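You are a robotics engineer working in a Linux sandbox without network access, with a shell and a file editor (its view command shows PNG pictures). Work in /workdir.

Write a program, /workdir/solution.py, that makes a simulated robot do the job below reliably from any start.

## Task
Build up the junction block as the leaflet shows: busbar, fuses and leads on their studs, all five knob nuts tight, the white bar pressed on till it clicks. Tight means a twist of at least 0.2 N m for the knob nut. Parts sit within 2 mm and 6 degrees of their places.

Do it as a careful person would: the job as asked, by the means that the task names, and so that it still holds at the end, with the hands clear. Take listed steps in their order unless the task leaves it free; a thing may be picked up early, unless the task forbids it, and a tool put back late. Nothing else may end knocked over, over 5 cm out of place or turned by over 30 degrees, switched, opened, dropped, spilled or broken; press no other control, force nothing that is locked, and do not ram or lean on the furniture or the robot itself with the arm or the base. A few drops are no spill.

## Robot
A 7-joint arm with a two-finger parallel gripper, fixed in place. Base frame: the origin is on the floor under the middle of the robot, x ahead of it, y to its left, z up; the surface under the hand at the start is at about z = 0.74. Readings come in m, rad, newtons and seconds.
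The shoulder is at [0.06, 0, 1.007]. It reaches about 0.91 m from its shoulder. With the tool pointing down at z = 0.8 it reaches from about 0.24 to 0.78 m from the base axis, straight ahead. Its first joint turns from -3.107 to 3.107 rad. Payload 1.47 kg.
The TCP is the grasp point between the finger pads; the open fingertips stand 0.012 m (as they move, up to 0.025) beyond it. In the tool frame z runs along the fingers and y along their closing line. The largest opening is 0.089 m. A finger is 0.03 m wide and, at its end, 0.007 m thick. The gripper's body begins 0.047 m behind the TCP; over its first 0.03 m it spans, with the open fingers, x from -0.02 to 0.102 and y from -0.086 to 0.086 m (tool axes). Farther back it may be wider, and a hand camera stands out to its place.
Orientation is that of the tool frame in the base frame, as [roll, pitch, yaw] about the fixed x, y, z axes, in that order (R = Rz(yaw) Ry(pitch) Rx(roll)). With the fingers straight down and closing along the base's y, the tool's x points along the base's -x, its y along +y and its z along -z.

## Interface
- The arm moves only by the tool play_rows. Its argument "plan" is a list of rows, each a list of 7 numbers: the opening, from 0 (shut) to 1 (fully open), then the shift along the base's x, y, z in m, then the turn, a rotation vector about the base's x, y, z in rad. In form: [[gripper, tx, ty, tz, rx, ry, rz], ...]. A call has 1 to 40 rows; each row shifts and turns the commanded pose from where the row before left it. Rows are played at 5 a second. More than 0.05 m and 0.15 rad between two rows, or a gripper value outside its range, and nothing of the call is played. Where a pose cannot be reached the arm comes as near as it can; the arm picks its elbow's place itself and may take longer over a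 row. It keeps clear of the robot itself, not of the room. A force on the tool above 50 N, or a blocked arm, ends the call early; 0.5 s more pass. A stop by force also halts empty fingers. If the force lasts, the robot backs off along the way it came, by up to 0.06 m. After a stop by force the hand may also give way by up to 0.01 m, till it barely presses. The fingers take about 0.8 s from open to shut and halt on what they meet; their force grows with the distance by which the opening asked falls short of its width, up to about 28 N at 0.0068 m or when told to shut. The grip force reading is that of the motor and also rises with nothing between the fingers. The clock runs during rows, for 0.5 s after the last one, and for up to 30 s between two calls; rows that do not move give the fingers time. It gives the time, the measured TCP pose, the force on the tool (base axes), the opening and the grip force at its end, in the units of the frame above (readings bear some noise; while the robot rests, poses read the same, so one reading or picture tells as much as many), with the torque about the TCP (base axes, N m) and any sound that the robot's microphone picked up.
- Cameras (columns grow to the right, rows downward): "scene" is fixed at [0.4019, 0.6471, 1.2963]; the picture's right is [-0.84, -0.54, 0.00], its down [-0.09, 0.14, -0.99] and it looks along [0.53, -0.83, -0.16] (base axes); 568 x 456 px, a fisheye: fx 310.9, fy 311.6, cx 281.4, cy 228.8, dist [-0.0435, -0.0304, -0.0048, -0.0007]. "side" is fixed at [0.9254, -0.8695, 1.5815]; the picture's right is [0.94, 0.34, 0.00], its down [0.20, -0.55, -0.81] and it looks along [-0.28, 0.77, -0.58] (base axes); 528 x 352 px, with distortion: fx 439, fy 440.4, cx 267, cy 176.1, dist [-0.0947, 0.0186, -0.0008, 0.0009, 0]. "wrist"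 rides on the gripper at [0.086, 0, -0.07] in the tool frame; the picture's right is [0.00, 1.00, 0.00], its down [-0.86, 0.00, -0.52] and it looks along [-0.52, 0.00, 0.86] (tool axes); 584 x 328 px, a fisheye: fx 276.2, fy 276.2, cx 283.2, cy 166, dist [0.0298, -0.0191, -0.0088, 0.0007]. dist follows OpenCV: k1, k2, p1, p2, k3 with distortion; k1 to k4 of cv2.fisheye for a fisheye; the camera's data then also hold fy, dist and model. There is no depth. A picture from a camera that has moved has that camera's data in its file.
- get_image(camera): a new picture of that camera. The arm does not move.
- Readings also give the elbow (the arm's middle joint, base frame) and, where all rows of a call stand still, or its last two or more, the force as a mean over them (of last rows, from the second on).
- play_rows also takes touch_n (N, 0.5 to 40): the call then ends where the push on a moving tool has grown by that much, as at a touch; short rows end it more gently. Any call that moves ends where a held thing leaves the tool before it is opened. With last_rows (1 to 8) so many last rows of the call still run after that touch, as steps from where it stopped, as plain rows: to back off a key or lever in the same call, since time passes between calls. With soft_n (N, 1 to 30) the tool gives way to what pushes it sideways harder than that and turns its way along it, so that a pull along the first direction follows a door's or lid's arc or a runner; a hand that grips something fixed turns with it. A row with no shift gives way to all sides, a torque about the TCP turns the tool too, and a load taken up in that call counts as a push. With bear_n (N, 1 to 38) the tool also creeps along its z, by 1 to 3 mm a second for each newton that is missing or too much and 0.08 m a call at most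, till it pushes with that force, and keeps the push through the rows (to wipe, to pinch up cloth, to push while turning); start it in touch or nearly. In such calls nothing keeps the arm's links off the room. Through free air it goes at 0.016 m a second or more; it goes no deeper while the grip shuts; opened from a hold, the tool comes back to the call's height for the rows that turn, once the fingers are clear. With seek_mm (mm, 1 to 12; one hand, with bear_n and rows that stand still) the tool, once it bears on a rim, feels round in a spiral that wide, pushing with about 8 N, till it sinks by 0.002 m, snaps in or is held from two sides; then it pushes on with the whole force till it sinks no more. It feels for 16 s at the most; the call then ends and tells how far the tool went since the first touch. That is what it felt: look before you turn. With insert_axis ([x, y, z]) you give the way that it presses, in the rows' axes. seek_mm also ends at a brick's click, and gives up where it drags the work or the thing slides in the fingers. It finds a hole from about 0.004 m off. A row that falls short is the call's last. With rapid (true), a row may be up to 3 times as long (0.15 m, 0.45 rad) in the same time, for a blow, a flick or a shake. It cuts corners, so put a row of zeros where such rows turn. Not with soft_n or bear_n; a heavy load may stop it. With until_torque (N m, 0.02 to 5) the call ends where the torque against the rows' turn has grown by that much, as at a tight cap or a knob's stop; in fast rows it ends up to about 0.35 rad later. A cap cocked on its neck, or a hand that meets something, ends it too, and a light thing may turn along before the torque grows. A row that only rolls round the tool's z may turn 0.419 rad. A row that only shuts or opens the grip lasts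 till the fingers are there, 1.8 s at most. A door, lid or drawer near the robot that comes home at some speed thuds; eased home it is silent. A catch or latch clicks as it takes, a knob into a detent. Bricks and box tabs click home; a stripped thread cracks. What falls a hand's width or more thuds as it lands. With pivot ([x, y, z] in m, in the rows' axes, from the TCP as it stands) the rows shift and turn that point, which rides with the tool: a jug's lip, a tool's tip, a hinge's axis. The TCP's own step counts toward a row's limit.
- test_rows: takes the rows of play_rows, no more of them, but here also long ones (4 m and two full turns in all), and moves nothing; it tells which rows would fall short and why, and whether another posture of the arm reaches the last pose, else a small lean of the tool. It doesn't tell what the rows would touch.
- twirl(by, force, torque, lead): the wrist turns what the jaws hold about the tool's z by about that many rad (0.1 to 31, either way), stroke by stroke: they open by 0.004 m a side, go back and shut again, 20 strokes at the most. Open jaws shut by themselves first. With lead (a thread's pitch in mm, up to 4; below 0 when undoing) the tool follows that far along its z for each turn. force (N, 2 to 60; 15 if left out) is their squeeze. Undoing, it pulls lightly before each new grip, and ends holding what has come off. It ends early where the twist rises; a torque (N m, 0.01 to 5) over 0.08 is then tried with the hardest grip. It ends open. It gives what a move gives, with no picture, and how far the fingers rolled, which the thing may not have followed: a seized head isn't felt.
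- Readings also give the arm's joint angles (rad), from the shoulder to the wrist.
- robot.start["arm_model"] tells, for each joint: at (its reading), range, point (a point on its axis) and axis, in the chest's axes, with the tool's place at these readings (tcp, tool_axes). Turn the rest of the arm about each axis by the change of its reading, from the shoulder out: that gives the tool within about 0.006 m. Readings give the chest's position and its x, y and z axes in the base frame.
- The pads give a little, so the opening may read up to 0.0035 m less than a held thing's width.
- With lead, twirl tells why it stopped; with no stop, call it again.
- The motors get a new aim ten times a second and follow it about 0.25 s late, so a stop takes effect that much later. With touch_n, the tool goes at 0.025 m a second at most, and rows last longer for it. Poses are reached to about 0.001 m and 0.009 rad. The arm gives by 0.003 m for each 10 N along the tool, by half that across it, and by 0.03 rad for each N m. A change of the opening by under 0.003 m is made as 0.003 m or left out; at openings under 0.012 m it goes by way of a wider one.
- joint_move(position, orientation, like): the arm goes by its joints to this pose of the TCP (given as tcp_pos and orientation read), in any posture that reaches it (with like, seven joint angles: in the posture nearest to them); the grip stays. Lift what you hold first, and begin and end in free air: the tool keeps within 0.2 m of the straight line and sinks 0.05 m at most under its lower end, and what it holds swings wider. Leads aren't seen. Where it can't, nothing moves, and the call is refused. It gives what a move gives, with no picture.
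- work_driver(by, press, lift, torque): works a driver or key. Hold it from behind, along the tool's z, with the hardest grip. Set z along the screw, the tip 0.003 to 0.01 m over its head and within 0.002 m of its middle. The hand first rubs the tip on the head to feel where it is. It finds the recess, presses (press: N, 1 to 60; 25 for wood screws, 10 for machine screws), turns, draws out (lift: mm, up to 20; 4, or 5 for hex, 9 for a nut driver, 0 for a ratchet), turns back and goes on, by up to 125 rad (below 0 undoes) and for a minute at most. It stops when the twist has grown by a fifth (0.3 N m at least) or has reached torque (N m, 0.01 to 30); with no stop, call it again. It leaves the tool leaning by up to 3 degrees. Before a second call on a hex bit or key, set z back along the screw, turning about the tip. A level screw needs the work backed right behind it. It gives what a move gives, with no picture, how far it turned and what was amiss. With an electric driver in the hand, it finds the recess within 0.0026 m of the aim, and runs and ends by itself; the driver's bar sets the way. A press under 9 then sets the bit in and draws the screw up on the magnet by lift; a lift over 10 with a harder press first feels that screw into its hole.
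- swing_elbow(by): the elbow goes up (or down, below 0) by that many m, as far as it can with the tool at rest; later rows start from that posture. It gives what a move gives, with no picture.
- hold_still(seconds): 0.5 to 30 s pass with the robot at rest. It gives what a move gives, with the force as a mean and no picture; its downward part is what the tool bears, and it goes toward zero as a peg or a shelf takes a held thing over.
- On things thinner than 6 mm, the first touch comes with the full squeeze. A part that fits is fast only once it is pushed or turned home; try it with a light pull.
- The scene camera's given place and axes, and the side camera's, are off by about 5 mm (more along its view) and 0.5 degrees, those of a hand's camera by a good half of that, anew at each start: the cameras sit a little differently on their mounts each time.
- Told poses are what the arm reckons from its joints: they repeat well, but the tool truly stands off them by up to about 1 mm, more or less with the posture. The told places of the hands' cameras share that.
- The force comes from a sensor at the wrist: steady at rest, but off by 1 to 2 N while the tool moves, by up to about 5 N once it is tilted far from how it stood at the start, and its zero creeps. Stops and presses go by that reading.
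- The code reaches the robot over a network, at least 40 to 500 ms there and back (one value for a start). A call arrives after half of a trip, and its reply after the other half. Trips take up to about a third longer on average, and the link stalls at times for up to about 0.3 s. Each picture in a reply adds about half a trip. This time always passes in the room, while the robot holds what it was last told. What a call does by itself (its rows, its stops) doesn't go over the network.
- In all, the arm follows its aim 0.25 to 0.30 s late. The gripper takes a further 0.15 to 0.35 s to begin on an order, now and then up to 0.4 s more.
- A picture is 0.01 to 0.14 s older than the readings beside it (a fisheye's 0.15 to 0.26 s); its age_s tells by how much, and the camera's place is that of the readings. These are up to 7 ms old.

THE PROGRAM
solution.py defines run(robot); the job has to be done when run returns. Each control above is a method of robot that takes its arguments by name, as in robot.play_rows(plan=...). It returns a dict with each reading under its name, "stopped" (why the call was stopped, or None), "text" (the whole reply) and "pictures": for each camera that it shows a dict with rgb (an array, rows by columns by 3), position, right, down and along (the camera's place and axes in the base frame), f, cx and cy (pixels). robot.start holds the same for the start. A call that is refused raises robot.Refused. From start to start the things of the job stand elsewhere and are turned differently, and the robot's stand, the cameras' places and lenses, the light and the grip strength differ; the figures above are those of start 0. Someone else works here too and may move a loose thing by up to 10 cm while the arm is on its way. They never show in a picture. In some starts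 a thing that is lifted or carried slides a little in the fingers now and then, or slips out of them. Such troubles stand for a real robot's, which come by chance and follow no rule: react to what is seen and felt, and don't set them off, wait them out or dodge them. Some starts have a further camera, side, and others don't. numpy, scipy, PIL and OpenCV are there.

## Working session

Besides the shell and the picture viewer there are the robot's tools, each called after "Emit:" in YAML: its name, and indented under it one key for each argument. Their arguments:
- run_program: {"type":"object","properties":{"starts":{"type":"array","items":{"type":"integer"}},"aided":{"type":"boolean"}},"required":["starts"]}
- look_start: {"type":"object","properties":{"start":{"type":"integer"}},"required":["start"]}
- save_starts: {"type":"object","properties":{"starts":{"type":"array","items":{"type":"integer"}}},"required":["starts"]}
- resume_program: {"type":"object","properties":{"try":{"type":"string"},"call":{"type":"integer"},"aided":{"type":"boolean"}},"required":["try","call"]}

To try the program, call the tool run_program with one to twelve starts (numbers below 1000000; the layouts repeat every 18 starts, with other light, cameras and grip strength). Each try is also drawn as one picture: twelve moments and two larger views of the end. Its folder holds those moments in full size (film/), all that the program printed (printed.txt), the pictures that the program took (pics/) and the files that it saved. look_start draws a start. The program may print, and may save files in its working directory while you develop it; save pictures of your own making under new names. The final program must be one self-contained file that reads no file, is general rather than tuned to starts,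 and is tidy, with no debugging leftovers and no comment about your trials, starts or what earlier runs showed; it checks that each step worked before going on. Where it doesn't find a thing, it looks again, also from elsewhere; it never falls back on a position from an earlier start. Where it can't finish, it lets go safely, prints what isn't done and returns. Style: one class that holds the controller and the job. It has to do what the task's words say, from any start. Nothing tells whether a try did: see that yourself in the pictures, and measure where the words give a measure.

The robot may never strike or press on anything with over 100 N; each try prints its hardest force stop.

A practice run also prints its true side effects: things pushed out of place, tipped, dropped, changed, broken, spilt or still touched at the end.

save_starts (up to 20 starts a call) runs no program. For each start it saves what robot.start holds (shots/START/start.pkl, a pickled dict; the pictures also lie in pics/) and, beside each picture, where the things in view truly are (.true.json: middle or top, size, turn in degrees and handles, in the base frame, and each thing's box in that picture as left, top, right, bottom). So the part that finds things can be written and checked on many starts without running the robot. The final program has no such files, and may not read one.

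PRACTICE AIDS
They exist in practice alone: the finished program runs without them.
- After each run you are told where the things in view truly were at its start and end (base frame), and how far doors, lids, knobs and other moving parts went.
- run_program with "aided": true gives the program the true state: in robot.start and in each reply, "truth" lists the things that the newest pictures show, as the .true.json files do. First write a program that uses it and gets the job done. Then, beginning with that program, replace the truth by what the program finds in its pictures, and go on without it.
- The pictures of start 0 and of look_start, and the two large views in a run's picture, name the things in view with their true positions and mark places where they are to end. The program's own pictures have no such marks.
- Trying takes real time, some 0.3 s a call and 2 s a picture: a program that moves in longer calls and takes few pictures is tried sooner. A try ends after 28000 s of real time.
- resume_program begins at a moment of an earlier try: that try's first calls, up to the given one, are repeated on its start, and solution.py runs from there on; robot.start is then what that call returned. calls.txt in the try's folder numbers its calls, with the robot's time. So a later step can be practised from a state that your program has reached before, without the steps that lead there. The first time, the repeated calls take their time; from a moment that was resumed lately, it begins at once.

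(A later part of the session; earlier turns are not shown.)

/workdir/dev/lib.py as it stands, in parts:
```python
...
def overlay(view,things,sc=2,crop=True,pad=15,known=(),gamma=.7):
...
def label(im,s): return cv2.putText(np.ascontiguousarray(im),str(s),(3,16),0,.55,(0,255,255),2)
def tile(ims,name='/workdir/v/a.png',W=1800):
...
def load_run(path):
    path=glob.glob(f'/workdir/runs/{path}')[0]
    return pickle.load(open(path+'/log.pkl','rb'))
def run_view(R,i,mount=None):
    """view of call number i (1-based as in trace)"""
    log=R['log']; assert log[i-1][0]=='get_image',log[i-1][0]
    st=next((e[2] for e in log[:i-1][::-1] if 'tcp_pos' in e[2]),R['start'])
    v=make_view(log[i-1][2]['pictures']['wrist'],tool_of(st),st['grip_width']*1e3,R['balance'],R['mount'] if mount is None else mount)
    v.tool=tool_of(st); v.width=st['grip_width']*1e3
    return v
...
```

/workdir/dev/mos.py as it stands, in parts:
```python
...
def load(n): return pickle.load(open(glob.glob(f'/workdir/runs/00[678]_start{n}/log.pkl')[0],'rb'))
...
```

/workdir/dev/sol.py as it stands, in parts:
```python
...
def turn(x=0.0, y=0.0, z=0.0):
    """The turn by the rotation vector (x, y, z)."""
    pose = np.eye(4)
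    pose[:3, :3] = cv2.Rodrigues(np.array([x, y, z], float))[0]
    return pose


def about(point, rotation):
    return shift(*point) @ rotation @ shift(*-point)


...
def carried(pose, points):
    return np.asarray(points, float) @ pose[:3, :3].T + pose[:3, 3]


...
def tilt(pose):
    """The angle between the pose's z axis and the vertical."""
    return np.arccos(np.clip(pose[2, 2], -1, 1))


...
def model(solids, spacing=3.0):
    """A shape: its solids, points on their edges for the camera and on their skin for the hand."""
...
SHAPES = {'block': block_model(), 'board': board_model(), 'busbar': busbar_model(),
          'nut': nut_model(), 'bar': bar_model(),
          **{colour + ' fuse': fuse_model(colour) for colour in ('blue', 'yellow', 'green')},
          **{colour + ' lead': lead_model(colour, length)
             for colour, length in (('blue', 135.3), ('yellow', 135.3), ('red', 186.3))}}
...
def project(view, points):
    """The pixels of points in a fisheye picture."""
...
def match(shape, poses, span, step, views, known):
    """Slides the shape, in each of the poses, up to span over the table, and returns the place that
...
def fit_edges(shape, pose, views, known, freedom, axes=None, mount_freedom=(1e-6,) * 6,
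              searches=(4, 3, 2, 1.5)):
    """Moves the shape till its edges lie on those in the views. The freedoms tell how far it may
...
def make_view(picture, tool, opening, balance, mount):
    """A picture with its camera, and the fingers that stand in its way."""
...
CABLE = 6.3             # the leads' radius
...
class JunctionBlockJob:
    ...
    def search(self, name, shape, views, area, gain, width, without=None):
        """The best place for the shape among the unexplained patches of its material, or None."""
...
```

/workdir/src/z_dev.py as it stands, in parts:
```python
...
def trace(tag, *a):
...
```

```bash
cd /workdir; cat src/z_dev.py dev/lib.py dev/ed.py dev/t70.py dev/t71.py dev/t72.py dev/t73.py; cat dev/tests/over.py
```

```text
# ---- development only
import pickle, time, traceback, sys, zlib
np.set_printoptions(precision=2, suppress=True, linewidth=200)
LOG = []
TRACE = []
SNAP = []
OUT = [None]


def say(*a):
    OUT[0].write(' '.join(str(x) for x in a) + '\n'); OUT[0].flush()


def p6(T):
    return f'[{T[0,3]:.1f} {T[1,3]:.1f} {T[2,3]:.1f} | {np.degrees(rotation_vector(T)).round(1)}]'


def true_error(name, pose, frame=np.eye(4)):
    truth = next((e[2]['truth'] for e in LOG[::-1] if e[0] == 'get_image' and e[2].get('truth')), [])
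    words = name.replace('bar', 'clamp').replace('busclamp', 'busbar').split()
    c = carried(pose, SHAPES[name].middle)
    cand = [t for t in truth if all(w in t['name'] for w in words) and 'board' not in t['name']]
    if not cand: return ''
    t = min(cand, key=lambda t: norm(1000 * np.array(t['centre']) - c))
    return f'TRUE {((1000 * np.array(t["centre"]) - c) @ frame[:3, :3]).round(1)} tilt {t.get("tilt")}'


def trace(tag, *a):
    J = a[-1]; r = J.reply; head = f'#{len(LOG)} t={r["t"]:.0f} {tag}'
    F = f'F={np.round(r.get("mean force", r["ft_force"]), 1)} Tz={r["ft_torque"][2]:.2f} w={J.width:.1f}'
    if tag == 'identify':
        b = a[1]
        say(head, a[0], 'none' if b is None else f'at {carried(b.pose, SHAPES[a[0]].middle).round(1)} yaw {np.degrees(bearing(b.pose[:,0])):.0f} tilt {np.degrees(tilt(b.pose)):.1f} list {np.degrees(list_angle(b.pose)):.0f} sup {b.support:.2f} right {b.fill.right:.2f} news {b.fill.news:.2f}',
            [(int(np.degrees(tilt(f.pose))), round(float(f.merit), 2)) for f in sorted(a[2], key=lambda f: -f.merit)][:3], '' if b is None else true_error(a[0], b.pose))
        if b is not None: TRACE.append((len(LOG), tag, a[0], b.pose))
        SNAP.append((len(LOG), [(t.name, t.pose.copy(), t.done, t is a[3]) for t in J.things], a[3].setbacks))
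    elif tag in ('inspect', 'reference'):
        part = a[0]; pads = J.tool @ shift(z=TIP - 5); fits = [f for f in a[1:3] if hasattr(f, 'support')]
        d = [p6(inv(pads) @ f.pose @ inv(J.tool @ part.grip) @ pads) + f' {f.support:.2f}' for f in fits]
        say(head, *d, f'px {a[3]:.1f}' if tag == 'inspect' else '', f'w={J.width:.1f}', true_error(part.name, J.tool @ part.grip, J.tool))
        TRACE.append((len(LOG), tag, part.name, fits[-1].pose)); TRACE.append((len(LOG), tag + '0', part.name, J.tool @ part.grip))
    elif tag == 'hover':
        part, fit, fill, g = a[:4]
        say(head, (carried(fit.pose, part.shape.middle) - middle(part)).round(2), f'sup {fit.support:.2f} right {fill[0].right if fill else -1:.2f} cost {g.cost:.1f} state {arm_state(g.tool)} q7 {r["joint angles"][6]}')
        TRACE.append((len(LOG), tag, part.name, fit.pose))
    elif tag in ('gripped', 'down'):
        say(head, f'short {a[1]:.1f}', F, arm_state(J.aim) if tag == 'down' else '')
    elif tag == 'thread':
        part, short, block, target = a[:4]
        say(head, f'short {short:.1f} block {(block.pose - J.block.pose)[:2, 3]} sup {block.support:.2f} off {((J.tool @ part.grip) - target)[:3, 3]}', F)
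    elif tag == 'seated':
        part, fit, fill, error = a[:4]
        say(head, part.name, p6(error), f'sup {fit.support:.2f} right {fill[0].right if fill else -1:.2f}'); TRACE.append((len(LOG), tag, part.name, fit.pose))
    elif tag in ('stroke', 'twirl', 'press'):
        extra = [l for l in r['text'].split('\n') if l.startswith(('heard', 'fingers', 'strokes'))]
        say(head, *[round(float(x), 1) if isinstance(x, float) else x for x in a[:-2]], (J.tool - a[-2])[:3, 3], F, (r['stopped'] or '')[:70], extra)
    else:
        say(head, *[round(float(x), 1) if isinstance(x, float) else x for x in a[:-1]], F)


class Recorder:
    def __init__(s, robot):
        s.robot = robot; s.start = dict(robot.start); s.Refused = robot.Refused
        if 'tcp_pos' not in s.start: s.start.update({k: v for k, v in robot.hold_still(seconds=0.5).items() if k != 'pictures'})
        if 'wrist' not in (s.start.get('pictures') or {}): s.start['pictures'] = robot.get_image(camera='wrist')['pictures']

    def __getattr__(s, name):
        def call(**k):
            r = getattr(s.robot, name)(**k)
            LOG.append((name, k, r))
            if name != 'test_rows' and name != 'get_image':
                odd = [l for l in r['text'].split('\n') if l.startswith('heard')]
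                if odd or (r['stopped'] and 'as much as was asked' not in r['stopped']):
                    say(f'#{len(LOG)} t={r["t"]:.0f} !!', name, (r['stopped'] or '')[:160], odd, r['tcp_pos'], r['grip_width'])
            elif name == 'test_rows' and 'would fall short' in r:
                say(f'#{len(LOG)} test_rows', str(r['would fall short'])[:200])
            return r
        return call


def run(robot):
    import builtins
    OUT[0] = open('trace.txt', 'w')
    globals()['print'] = lambda *a: (say(f'#{len(LOG)} PRINT', *a), builtins.print(*a))
    t = time.process_time()
    job = JunctionBlockJob(Recorder(robot))
    try:
        script(job) if 'script' in globals() else job.run()
    except Exception:
        say(traceback.format_exc()); builtins.print(traceback.format_exc()[-600:])
    finally:
        say('cpu', time.process_time() - t, 'table', job.table_z, 'mount', p6(job.mount), 'block', job.block and p6(job.block.pose))
        pickle.dump(dict(start=job.robot.start, log=LOG, trace=TRACE, snap=SNAP, mount=job.mount, balance=job.balance, things=[(t.name, t.pose, t.done) for t in job.things], table=job.table_z, state={k: getattr(job, k) for k in ('things', 'table', 'block', 'mount', 'balance', 'table_z')}), open('log.pkl', 'wb'))
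import sys,glob,json,pickle,time,os
import numpy as np, cv2
np.set_printoptions(precision=2,suppress=True,linewidth=160)
src=''.join(open(f).read() for f in sorted(glob.glob('/workdir/src/[a-y]_*.py')))
open('/workdir/dev/sol.py','w').write(src)
sys.path.insert(0,'/workdir/dev')
from sol import *
import sol
def tool_of(r):
    o=r['orientation']; return shift(*1000*np.array(r['tcp_pos']))@turn(z=o[2])@turn(y=o[1])@turn(x=o[0])
def log_views(path,idx=None,mount=np.eye(4),bal=None):
    L=pickle.load(open(path,'rb')); L=L if idx is None else [L[i] for i in idx]
    V=[make_view(e['pic'],tool_of(e['state']),e['state']['grip_width']*1e3,np.ones(3,np.float32),mount) for e in L]
    b=colour_balance(V) if bal is None else bal
    for v in V: v.image*=b
    return V,L
def survey(n): return log_views(glob.glob(f'/workdir/runs/00[678]_start{n}/log.pkl')[0])
def truths(n):
    out=[]
    lists=[e['truth'] or [] for e in pickle.load(open(glob.glob(f'/workdir/runs/00[678]_start{n}/log.pkl')[0],'rb'))]
    for l in lists:
        for t in l:
            if not any(o['name']==t['name'] and norm(np.subtract(o['centre'],t['centre']))<.01 for o in out): out.append(t)
    return out
def overlay(view,things,sc=2,crop=True,pad=15,known=(),gamma=.7):
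    im=cv2.resize((255*(view.image[:,:,::-1].clip(0,255)/255.)**gamma).astype(np.uint8),None,fx=sc,fy=sc,interpolation=cv2.INTER_CUBIC); al=[]
    for t in things:
        m=visible_marks(view,t,[k for k in known if k is not t])
        if len(m):
            uv=project(view,carried(t.pose,m[:,:3])); al.append(uv)
            for u,v in (uv+.5)*sc-.5: cv2.circle(im,(int(round(u)),int(round(v))),0,(255,0,255),-1)
    if crop and al:
        uv=np.vstack(al); lo=np.maximum((uv.min(0)-pad)*sc,0).astype(int);hi=((uv.max(0)+pad)*sc).astype(int); im=im[lo[1]:hi[1],lo[0]:hi[0]]
    return np.ascontiguousarray(im[::-1,::-1])
def label(im,s): return cv2.putText(np.ascontiguousarray(im),str(s),(3,16),0,.55,(0,255,255),2)
def tile(ims,name='/workdir/v/a.png',W=1800):
    rows=[[]];w=0
    for im in ims:
        if w+im.shape[1]>W and rows[-1]: rows.append([]);w=0
        rows[-1].append(im[:,:W]);w+=im.shape[1]
    out=[]
    for r in rows:
        h=max(i.shape[0] for i in r);out.append(np.hstack([np.pad(i,((0,h-i.shape[0]),(0,0),(0,0))) for i in r]))
    w=max(r.shape[1] for r in out)
    cv2.imwrite(name,np.vstack([np.pad(r,((0,0),(0,w-r.shape[1]),(0,0))) for r in out]))
PAL=np.array([(60,110,60),(0,0,0),(60,60,60),(255,255,255),(150,150,150),(0,255,255),(255,0,0),(0,0,255),(0,255,0),(0,110,220),(255,0,255)],np.uint8)
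def classes(im):
    o=material_odds(im)[...,:-1].copy(); o[...,4]*=0; return PAL[o.argmax(2)]
def load_run(path):
    path=glob.glob(f'/workdir/runs/{path}')[0]
    return pickle.load(open(path+'/log.pkl','rb'))
def run_view(R,i,mount=None):
    """view of call number i (1-based as in trace)"""
    log=R['log']; assert log[i-1][0]=='get_image',log[i-1][0]
    st=next((e[2] for e in log[:i-1][::-1] if 'tcp_pos' in e[2]),R['start'])
    v=make_view(log[i-1][2]['pictures']['wrist'],tool_of(st),st['grip_width']*1e3,R['balance'],R['mount'] if mount is None else mount)
    v.tool=tool_of(st); v.width=st['grip_width']*1e3
    return v
def p6(T): return f'[{T[0,3]:.2f} {T[1,3]:.2f} {T[2,3]:.2f} | {np.degrees(rotation_vector(T)).round(2)}]'
def job_of(R,done_only=False):
    J=JunctionBlockJob(Record(start=R['start'])); S=R['state']
    J.table,J.mount,J.balance,J.table_z=S['table'],S['mount'],S['balance'],S['table_z']
    for t in S['things']:
        a=J.add(t.name,leaflet_model('any') if t.name=='leaflet' else SHAPES.get(t.name,t.shape),t.pose.copy()); a.done=t.done
        if t.name=='block': J.block=a
    return J
def tr(tag,*a):
    if tag=='identify':
        b=a[1]; print('  identify',a[0],None if b is None else (carried(b.pose,SHAPES[a[0]].middle).round(1),'tilt %.0f sup %.2f right %.2f news %.2f'%(np.degrees(tilt(b.pose)),b.support,b.fill.right,b.fill.news)),[(int(np.degrees(tilt(f.pose))),round(float(f.pose[2,3])),round(float(f.support),2),round(float(f.merit),2)) for f in sorted(a[2],key=lambda f:-f.merit)][:4])
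sol.trace=tr
def snap_job(R,n):
    """the job as it stood at the identify of call n, the part and its views"""
    _,things,setbacks=[s for s in R['snap'] if s[0]==n][0]
    J=job_of(R); shapes={t.name:t.shape for t in J.things}; J.things=[t for t in J.things if t.name in('block','clutter')]
    for name,pose,done,own in things:
        if name not in('block','clutter'):
            t=J.add(name,shapes.get(name) or SHAPES[name],pose.copy()); t.done=done
            if own: part=t; t.setbacks=setbacks
    imgs=[i+1 for i,e in enumerate(R['log'][:n]) if e[0]=='get_image'][-3:]
    return J,part,[run_view(R,i) for i in imgs]
import re
def sub(path,old,new,count=1):
    p='/workdir/src/'+path; s=open(p).read()
    assert s.count(old)>=1,('missing',old[:70])
    assert count!=1 or s.count(old)==1,('multiple',old[:70])
    open(p,'w').write(s.replace(old,new))
def method(name,new,path='c_job.py',indent='    '):
    p='/workdir/src/'+path; s=open(p).read()
    m=re.search(r'^'+indent+r'def '+name+r'\(.*?(?=^\n+(?:'+indent+r'def |'+indent+r'# ---|def |class |# ---|[A-Z_]+ =)|\Z)',s,re.S|re.M)
    assert m,name
    if indent and new.strip('\n').startswith('def'):
        import textwrap; new=textwrap.indent(new,indent)
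    open(p,'w').write(s[:m.start()]+(new.strip('\n')+'\n' if new else '')+s[m.end()+(0 if new else 1):])
import sys; sys.path.insert(0,'/workdir/dev')
from lib import *
ims=[]
for a in sys.argv[1:]:
    run,n=a.split(':'); R=load_run(run); J,part,V=snap_job(R,int(n)); t=time.process_time()
    print(a,J.identify(part,V),'%.0fs'%(time.process_time()-t))
    for v in V:
        im=overlay(v,[part],sc=1.5,crop=False,known=J.things)
        c=(project(v,middle(part))*1.5).astype(int); c=np.array(im.shape[1::-1])-c; lo=np.clip(c-(290,150),0,np.array(im.shape[1::-1])-(580,300))
        ims.append(label(im[lo[1]:lo[1]+300,lo[0]:lo[0]+580],a[4:]))
tile(ims)
import sys; sys.path.insert(0,'/workdir/dev')
from lib import *
run,n=sys.argv[1].split(':'); R=load_run(run); J,part,V=snap_job(R,int(n))
J.aim=J.tool=V[-1].tool; part.pose=[t[3] for t in R['trace'] if t[0]==int(n) and t[1]=='identify'][0]
cloud=J.cloud(part); cloud=cloud[norm(cloud[:,:2]-middle(part)[:2],axis=1)<420]
from collections import Counter
C=Counter(); cl=J.clearance
for k,ways in enumerate(ways_to_grip(part)):
    for way in ways:
        last=[]
        def spy(tool,op,c,load=None):
            r=cl(tool,op,c,load)
            if c is cloud: last.append((r,tool,op,load))
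            return r
        J.clearance=spy; g=J.grasp(part,way,cloud)
        if g: C['ok',k]+=1
        elif not last: C['reach/own',k]+=1
        else:
            r,tool,op,load=min(last[-(4 if way.pitch else 1):],key=lambda e:e[0])
            who=min(J.known(part),key=lambda t:cl(tool,op,(lambda p:p[p[:,2]>J.table_z+1])(carried(t.pose,t.shape.skin)),load)).name
            C[who if r<=1.2 else 'headroom',k]+=1
            if k==0 or (way.pitch==0 and way.skew==0): print('   ',k,round(way.heading,2),way.pitch,way.along,who,round(r,1),op)
print(sorted(C.items(),key=lambda e:e[0][1]))
"""collect lead sightings: views + pose + true tilt"""
import sys,re; sys.path.insert(0,'/workdir/dev')
from lib import *
out=[]; rng=np.random.default_rng(0)
for p in sorted(glob.glob('/workdir/runs/0[3-9]*/trace.txt')):
    run=p.split('/')[3]
    if run[:3]<'035': continue
    R=None
    for l in open(p):
        m=re.match(r'#(\d+) t=\d+ identify (\w+ lead) at .* tilt ([\d.]+) list (\S+) sup (\S+) right (\S+) news \S+ (\[.*\]) TRUE \[(.*)\] tilt (\d+)',l)
        if not m: continue
        e=max(abs(float(x)) for x in m[8].split()); t,T=float(m[3]),int(m[9]); n=int(m[1])
        if e<6 and float(m[6])>=.7 and float(m[5])>=.25 and (T>3 or t>3 or rng.random()<.3):
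            R=R or load_run(run)
            V=[run_view(R,i) for i in [i+1 for i,e in enumerate(R['log'][:n]) if e[0]=='get_image'][-3:]]
            for v in V: v.image=v.image.astype(np.float16); v.fingers=(v.tool,v.width)
            pose=[t[3] for t in R['trace'] if t[0]==n and t[1]=='identify'][0]
            out.append(dict(run=run,n=n,name=m[2],pose=pose,T=T,V=[vars(v) for v in V],block=[t for t in R['things'] if t[0]=='block'][0][1]))
pickle.dump(out,open('/workdir/dev/leads.pkl','wb')); print(len(out))
import sys; sys.path.insert(0,'/workdir/dev')
from lib import *
D=pickle.load(open('/workdir/dev/leads.pkl','rb'))
TERM=model(SHAPES['red lead'].solids[:4],2.0)
def view(d):
    v=Record(**d); v.image=np.float32(v.image); tool,w=v.fingers
    v.fingers=make_view(dict(right=[1,0,0],down=[0,1,0],along=[0,0,1],position=[0,0,0],rgb=np.zeros((4,4,3)),dist=0,f=1,fy=1,cx=1,cy=1),tool,w,1,np.eye(4)).fingers; return v
res=[]
for d in D:
    V=[view(v) for v in d['V']]; known=[Record(shape=SHAPES['block'],pose=d['block'])]; rows=[]
    for k in range(18):
        p=d['pose']@about(np.array([0,0,CABLE]),turn(x=k*pi/9))
        f=fit_edges(TERM,p,V,known,(1,1,1,.02,.02,.02),searches=(3,2,1.5)); m=match(TERM,[f.pose],1,1,V,known)
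        rows.append((np.degrees(tilt(p)),np.degrees(list_angle(p)),f.support,m[0].right if m else 0))
    res.append((d['run'],d['n'],d['T'],np.array(rows)))
pickle.dump(res,open('/workdir/dev/leads_res.pkl','wb'))


class Dropper:
    """Practice only: lets long parts fall while they are carried over or close to the block."""
    def __init__(s, robot, J, chance):
        s.robot, s.J, s.chance, s.Refused = robot, J, chance, robot.Refused
        s.rng = np.random.default_rng(zlib.crc32(robot.start['pictures']['wrist']['rgb'].tobytes()))
        s.had = set()

    def __getattr__(s, name):
        return getattr(s.robot, name)

    def play_rows(s, plan, **k):
        J = s.J
        if J.held and J.held.name == J.to_do[0][0] and J.held.name not in s.had and not k and plan[0][0] == 0 and len(plan) > 5:
            P = carried(inv(J.block.pose), J.aim[:3, 3] + np.cumsum([1000 * np.array(row[1:4]) for row in plan], 0))
            over = np.flatnonzero((P[:, 0] > -165) & (P[:, 0] < 45) & (abs(P[:, 1]) < 115) & (P[:, 2] > 80))
            if len(over) > 2 and norm(P[-1] - P[0]) > 60:
                s.had.add(J.held.name)
                if s.rng.random() < s.chance:
                    n = int(s.rng.choice(over[:-2]))
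                    rows = [list(r) for r in plan[:n + 2]]
                    for r in rows[max(n - 1, 0):]: r[0] = (J.width + 12) / FULL_OPENING
                    rows += [[rows[-1][0]] + [0.0] * 6] * 3
                    s.robot.play_rows(plan=rows[:40])
                    r = dict(s.robot.play_rows(plan=[[0.0] * 7] * 3))
                    r['stopped'] = 'the held thing left the tool (practice)'
                    say(f'#{len(LOG)} t={r["t"]:.0f} DROP', J.held.name, 'over', carried(inv(J.block.pose), 1000 * np.array(r['tcp_pos'])).round(), r['grip_width'])
                    return r
        return s.robot.play_rows(plan=plan, **k)


def script(J):
    J.robot = Dropper(J.robot, J, 0.65)
    J.to_do = [step for step in J.to_do if step[0] != 'nut']
    J.run()
```

```bash
cd /workdir; cat > dev/t74.py <<'E'
import pickle,numpy as np
np.set_printoptions(precision=2,suppress=True,linewidth=200)
res=pickle.load(open('/workdir/dev/leads_res.pkl','rb'))
for wr in (0,.5,1,2):
    bad=0;marg=[]
    for run,n,T,rows in res:
        m=rows[:,2]+wr*rows[:,3]; b=m.argmax()
        if abs(rows[b,0]-T)>35: bad+=1
    print(wr,bad,len(res))
for run,n,T,rows in res:
    m=rows[:,2]+rows[:,3]; b=m.argmax(); good=abs(rows[:,0]-T)<=25
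    if abs(rows[b,0]-T)>35 or abs(rows[0,0]-T)>35:
        g=np.where(good,m,-1).argmax()
        print(run,n,'T',T,'old %.0f'%rows[0,0],'new',rows[b],'true-best',rows[g], 'BAD' if abs(rows[b,0]-T)>35 else '')
E
python dev/t74.py
```

```text
0 4 131
0.5 4 131
1 4 131
2 5 131
035_start90 200 T 31 old 60 new [ 139.96 -140.      0.38    0.82] true-best [ 40.04 -40.     0.23   0.74] BAD
035_start91 215 T 0 old 0 new [ 100.   -100.      0.18    0.61] true-best [0.06 0.   0.25 0.45] BAD
048_start131 230 T 150 old 0 new [140.   140.     0.51   0.81] true-best [140.   140.     0.51   0.81] 
048_start134 224 T 164 old 169 new [24.88 22.46  0.36  0.79] true-best [159.39 162.46   0.31   0.72] BAD
048_start134 334 T 6 old 54 new [6.46 6.2  0.41 0.93] true-best [6.46 6.2  0.41 0.93] 
048_start134 350 T 6 old 60 new [ 20.08 -20.     0.35   0.92] true-best [ 20.08 -20.     0.35   0.92] 
048_start134 529 T 158 old 60 new [ 159.92 -160.      0.41    0.87] true-best [ 159.92 -160.      0.41    0.87] 
058_start1071 237 T 159 old 56 new [ 150.44 -154.64    0.51    0.73] true-best [ 150.44 -154.64    0.51    0.73] 
058_start1071 449 T 7 old 47 new [ 167.35 -173.88    0.54    0.85] true-best [28.23 26.12  0.26  0.75] BAD
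058_start1141 195 T 160 old 69 new [163.47 171.54   0.44   0.78] true-best [163.47 171.54   0.44   0.78] 
058_start1141 279 T 137 old 60 new [137.76 141.36   0.63   0.7 ] true-best [137.76 141.36   0.63   0.7 ] 
058_start1141 294 T 136 old 58 new [140.01 144.05   0.52   0.59] true-best [140.01 144.05   0.52   0.59] 
058_start1141 383 T 143 old 63 new [134.73 138.57   0.45   0.67] true-best [134.73 138.57   0.45   0.67] 
058_start1170 338 T 161 old 18 new [ 161.82 -179.7     0.53    0.77] true-best [ 161.82 -179.7     0.53    0.77] 
058_start1179 305 T 120 old 0 new [120.   120.     0.54   0.82] true-best [120.   120.     0.54   0.82] 
```

```bash
cd /workdir; cat > dev/t75.py <<'E'
import sys; sys.path.insert(0,'/workdir/dev')
from lib import *
D=pickle.load(open('/workdir/dev/leads.pkl','rb'))
def view(d):
    v=Record(**d); v.image=np.float32(v.image); tool,w=v.fingers
    v.fingers=make_view(dict(right=[1,0,0],down=[0,1,0],along=[0,0,1],position=[0,0,0],rgb=np.zeros((4,4,3)),dist=0,f=1,fy=1,cx=1,cy=1),tool,w,1,np.eye(4)).fingers; return v
ims=[]
for a in sys.argv[1:]:
    run,n=a.split(':'); d=[d for d in D if d['run']==run and d['n']==int(n)][0]
    part=Record(shape=SHAPES[d['name']],pose=d['pose'])
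    for v in map(view,d['V']):
        im=overlay(v,[part],sc=2.5,crop=False)
        c=(project(v,carried(part.pose,(-25,0,6)))*2.5).astype(int); c=np.array(im.shape[1::-1])-c; lo=np.clip(c-(150,130),0,np.array(im.shape[1::-1])-(300,260))
        ims.append(label(im[lo[1]:lo[1]+260,lo[0]:lo[0]+300],a[4:]+' T%d'%d['T']))
tile(ims)
E
OMP_NUM_THREADS=1 python dev/t75.py 035_start90:200 035_start91:215 048_start134:224 058_start1071:449 058_start1179:305 058_start1170:338 058_start1141:279 048_start131:230
```

```text
(no output)
```

View /workdir/v/a.png

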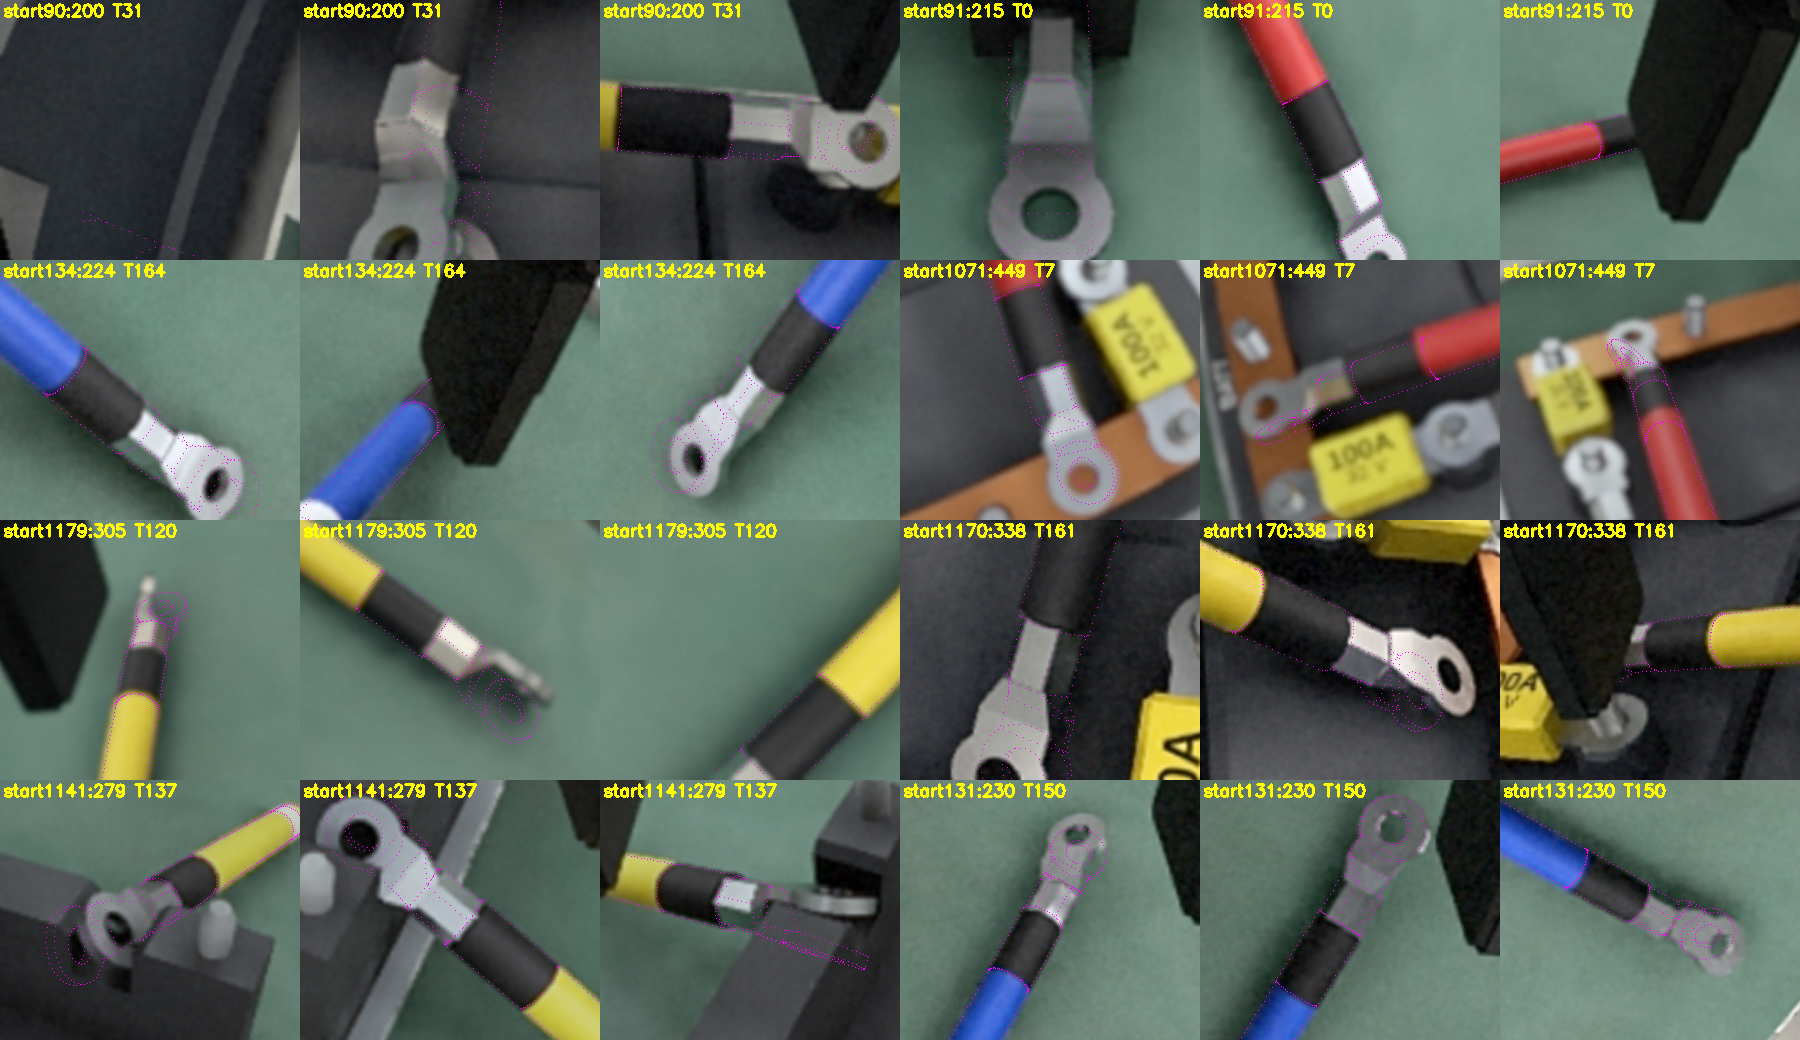

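```bash
cd /workdir; cat > dev/t76.py <<'E'
"""terminal roll in the held view"""
import sys,re; sys.path.insert(0,'/workdir/dev')
from lib import *
TERM=model(SHAPES['red lead'].solids[:4],2.0)
out=[]
for p in sorted(glob.glob('/workdir/runs/0[3-9]*/trace.txt')):
    run=p.split('/')[3]
    if run[:3]<'036': continue
    R=load_run(run); lines=open(p).read().split('\n')
    for n,tag,name,pose in R['trace']:
        if tag=='reference' and 'lead' in name and R['log'][n-1][0]=='get_image':
            l=[l for l in lines if l.startswith(f'#{n} ') and ' reference ' in l][0]; m=re.search(r'tilt (\d+)',l)
            v=run_view(R,n); along=carried(inv(pose),v.tool[:3,3])[0]; rows=[]
            for k in range(18):
                q=pose@about(np.array([0,0,CABLE]),turn(x=k*pi/9))
                f=fit_edges(TERM,q,[v],[],(1,.5,.5,.02,.02,.02),searches=(3,2,1.5)); mm=match(TERM,[f.pose],1,1,[v],[])
                rows.append((np.degrees(tilt(q)),f.support,mm[0].right if mm else 0))
            out.append((run,n,name,int(m[1]) if m else -1,along,(inv(v.tool)@pose)[0,0],np.array(rows)))
pickle.dump(out,open('/workdir/dev/held_res.pkl','wb')); print(len(out))
E
OMP_NUM_THREADS=1 timeout 560 python dev/t76.py
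cat > dev/t77.py <<'E'
import pickle,numpy as np
np.set_printoptions(precision=2,suppress=True,linewidth=200)
D=pickle.load(open('/workdir/dev/held_res.pkl','rb')); M=[]
for run,n,name,T,along,dirn,rows in D:
    m=rows[:,1]+0*rows[:,2]; b=m.argmax()
    if b or T>8: print(run,n,name,'T',T,'along %.0f dir %.1f'%(along,dirn),'old',rows[0],'new',b,rows[b])
    else: M.append((m[0]-m[2:-1].max(),m[0]))
M=np.array(M); print(len(M),np.percentile(M,[0,2,10,50],axis=0))
E
python dev/t77.py
```

```text
257
048_start128 182 blue lead T 150 along -69 dir -1.0 old [119.79   0.29   0.86] new 16 [159.79   0.34   0.84]
048_start131 237 blue lead T 150 along -38 dir 1.0 old [0.07 0.15 0.46] new 8 [159.93   0.38   0.65]
048_start134 231 blue lead T 164 along -47 dir 1.0 old [168.57   0.38   0.8 ] new 0 [168.57   0.38   0.8 ]
048_start134 373 blue lead T 120 along -45 dir -1.0 old [120.     0.57   0.93] new 0 [120.     0.57   0.93]
048_start134 536 yellow lead T 157 along -101 dir 1.0 old [60.03  0.18  0.86] new 14 [139.96   0.29   0.86]
058_start1012 392 blue lead T 147 along -79 dir 0.7 old [114.48   0.24   0.72] new 2 [151.85   0.46   0.69]
058_start1022 419 red lead T 94 along -46 dir 1.0 old [68.38  0.21  0.38] new 2 [108.15   0.29   0.43]
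058_start1071 244 yellow lead T 161 along -75 dir 1.0 old [56.06  0.24  0.82] new 12 [163.33   0.64   0.86]
058_start1071 456 red lead T 7 along -180 dir -1.0 old [47.2   0.24  0.  ] new 3 [105.92   0.46   0.  ]
058_start1141 202 blue lead T 161 along -74 dir 1.0 old [69.16  0.11  0.72] new 12 [163.63   0.58   0.83]
058_start1141 405 yellow lead T 131 along -37 dir 0.9 old [128.35   0.47   0.27] new 0 [128.35   0.47   0.27]
058_start1141 538 red lead T 22 along -93 dir -0.9 old [20.6  0.   0. ] new 0 [20.6  0.   0. ]
058_start1144 342 yellow lead T 43 along -42 dir 1.0 old [51.09  0.35  0.86] new 0 [51.09  0.35  0.86]
058_start1170 345 yellow lead T 161 along -49 dir 1.0 old [18.06  0.38  0.85] new 9 [161.94   0.71   0.83]
058_start1179 226 blue lead T 164 along -49 dir 1.0 old [165.76   0.67   0.89] new 0 [165.76   0.67   0.89]
058_start1179 312 yellow lead T 120 along -42 dir 1.0 old [0.43 0.06 0.29] new 6 [120.09   0.27   0.37]
058_start135 404 blue lead T 161 along -49 dir 1.0 old [164.81   0.64   0.83] new 0 [164.81   0.64   0.83]
240 [[0.   0.  ]
 [0.16 0.46]
 [0.25 0.53]
 [0.33 0.61]]
```

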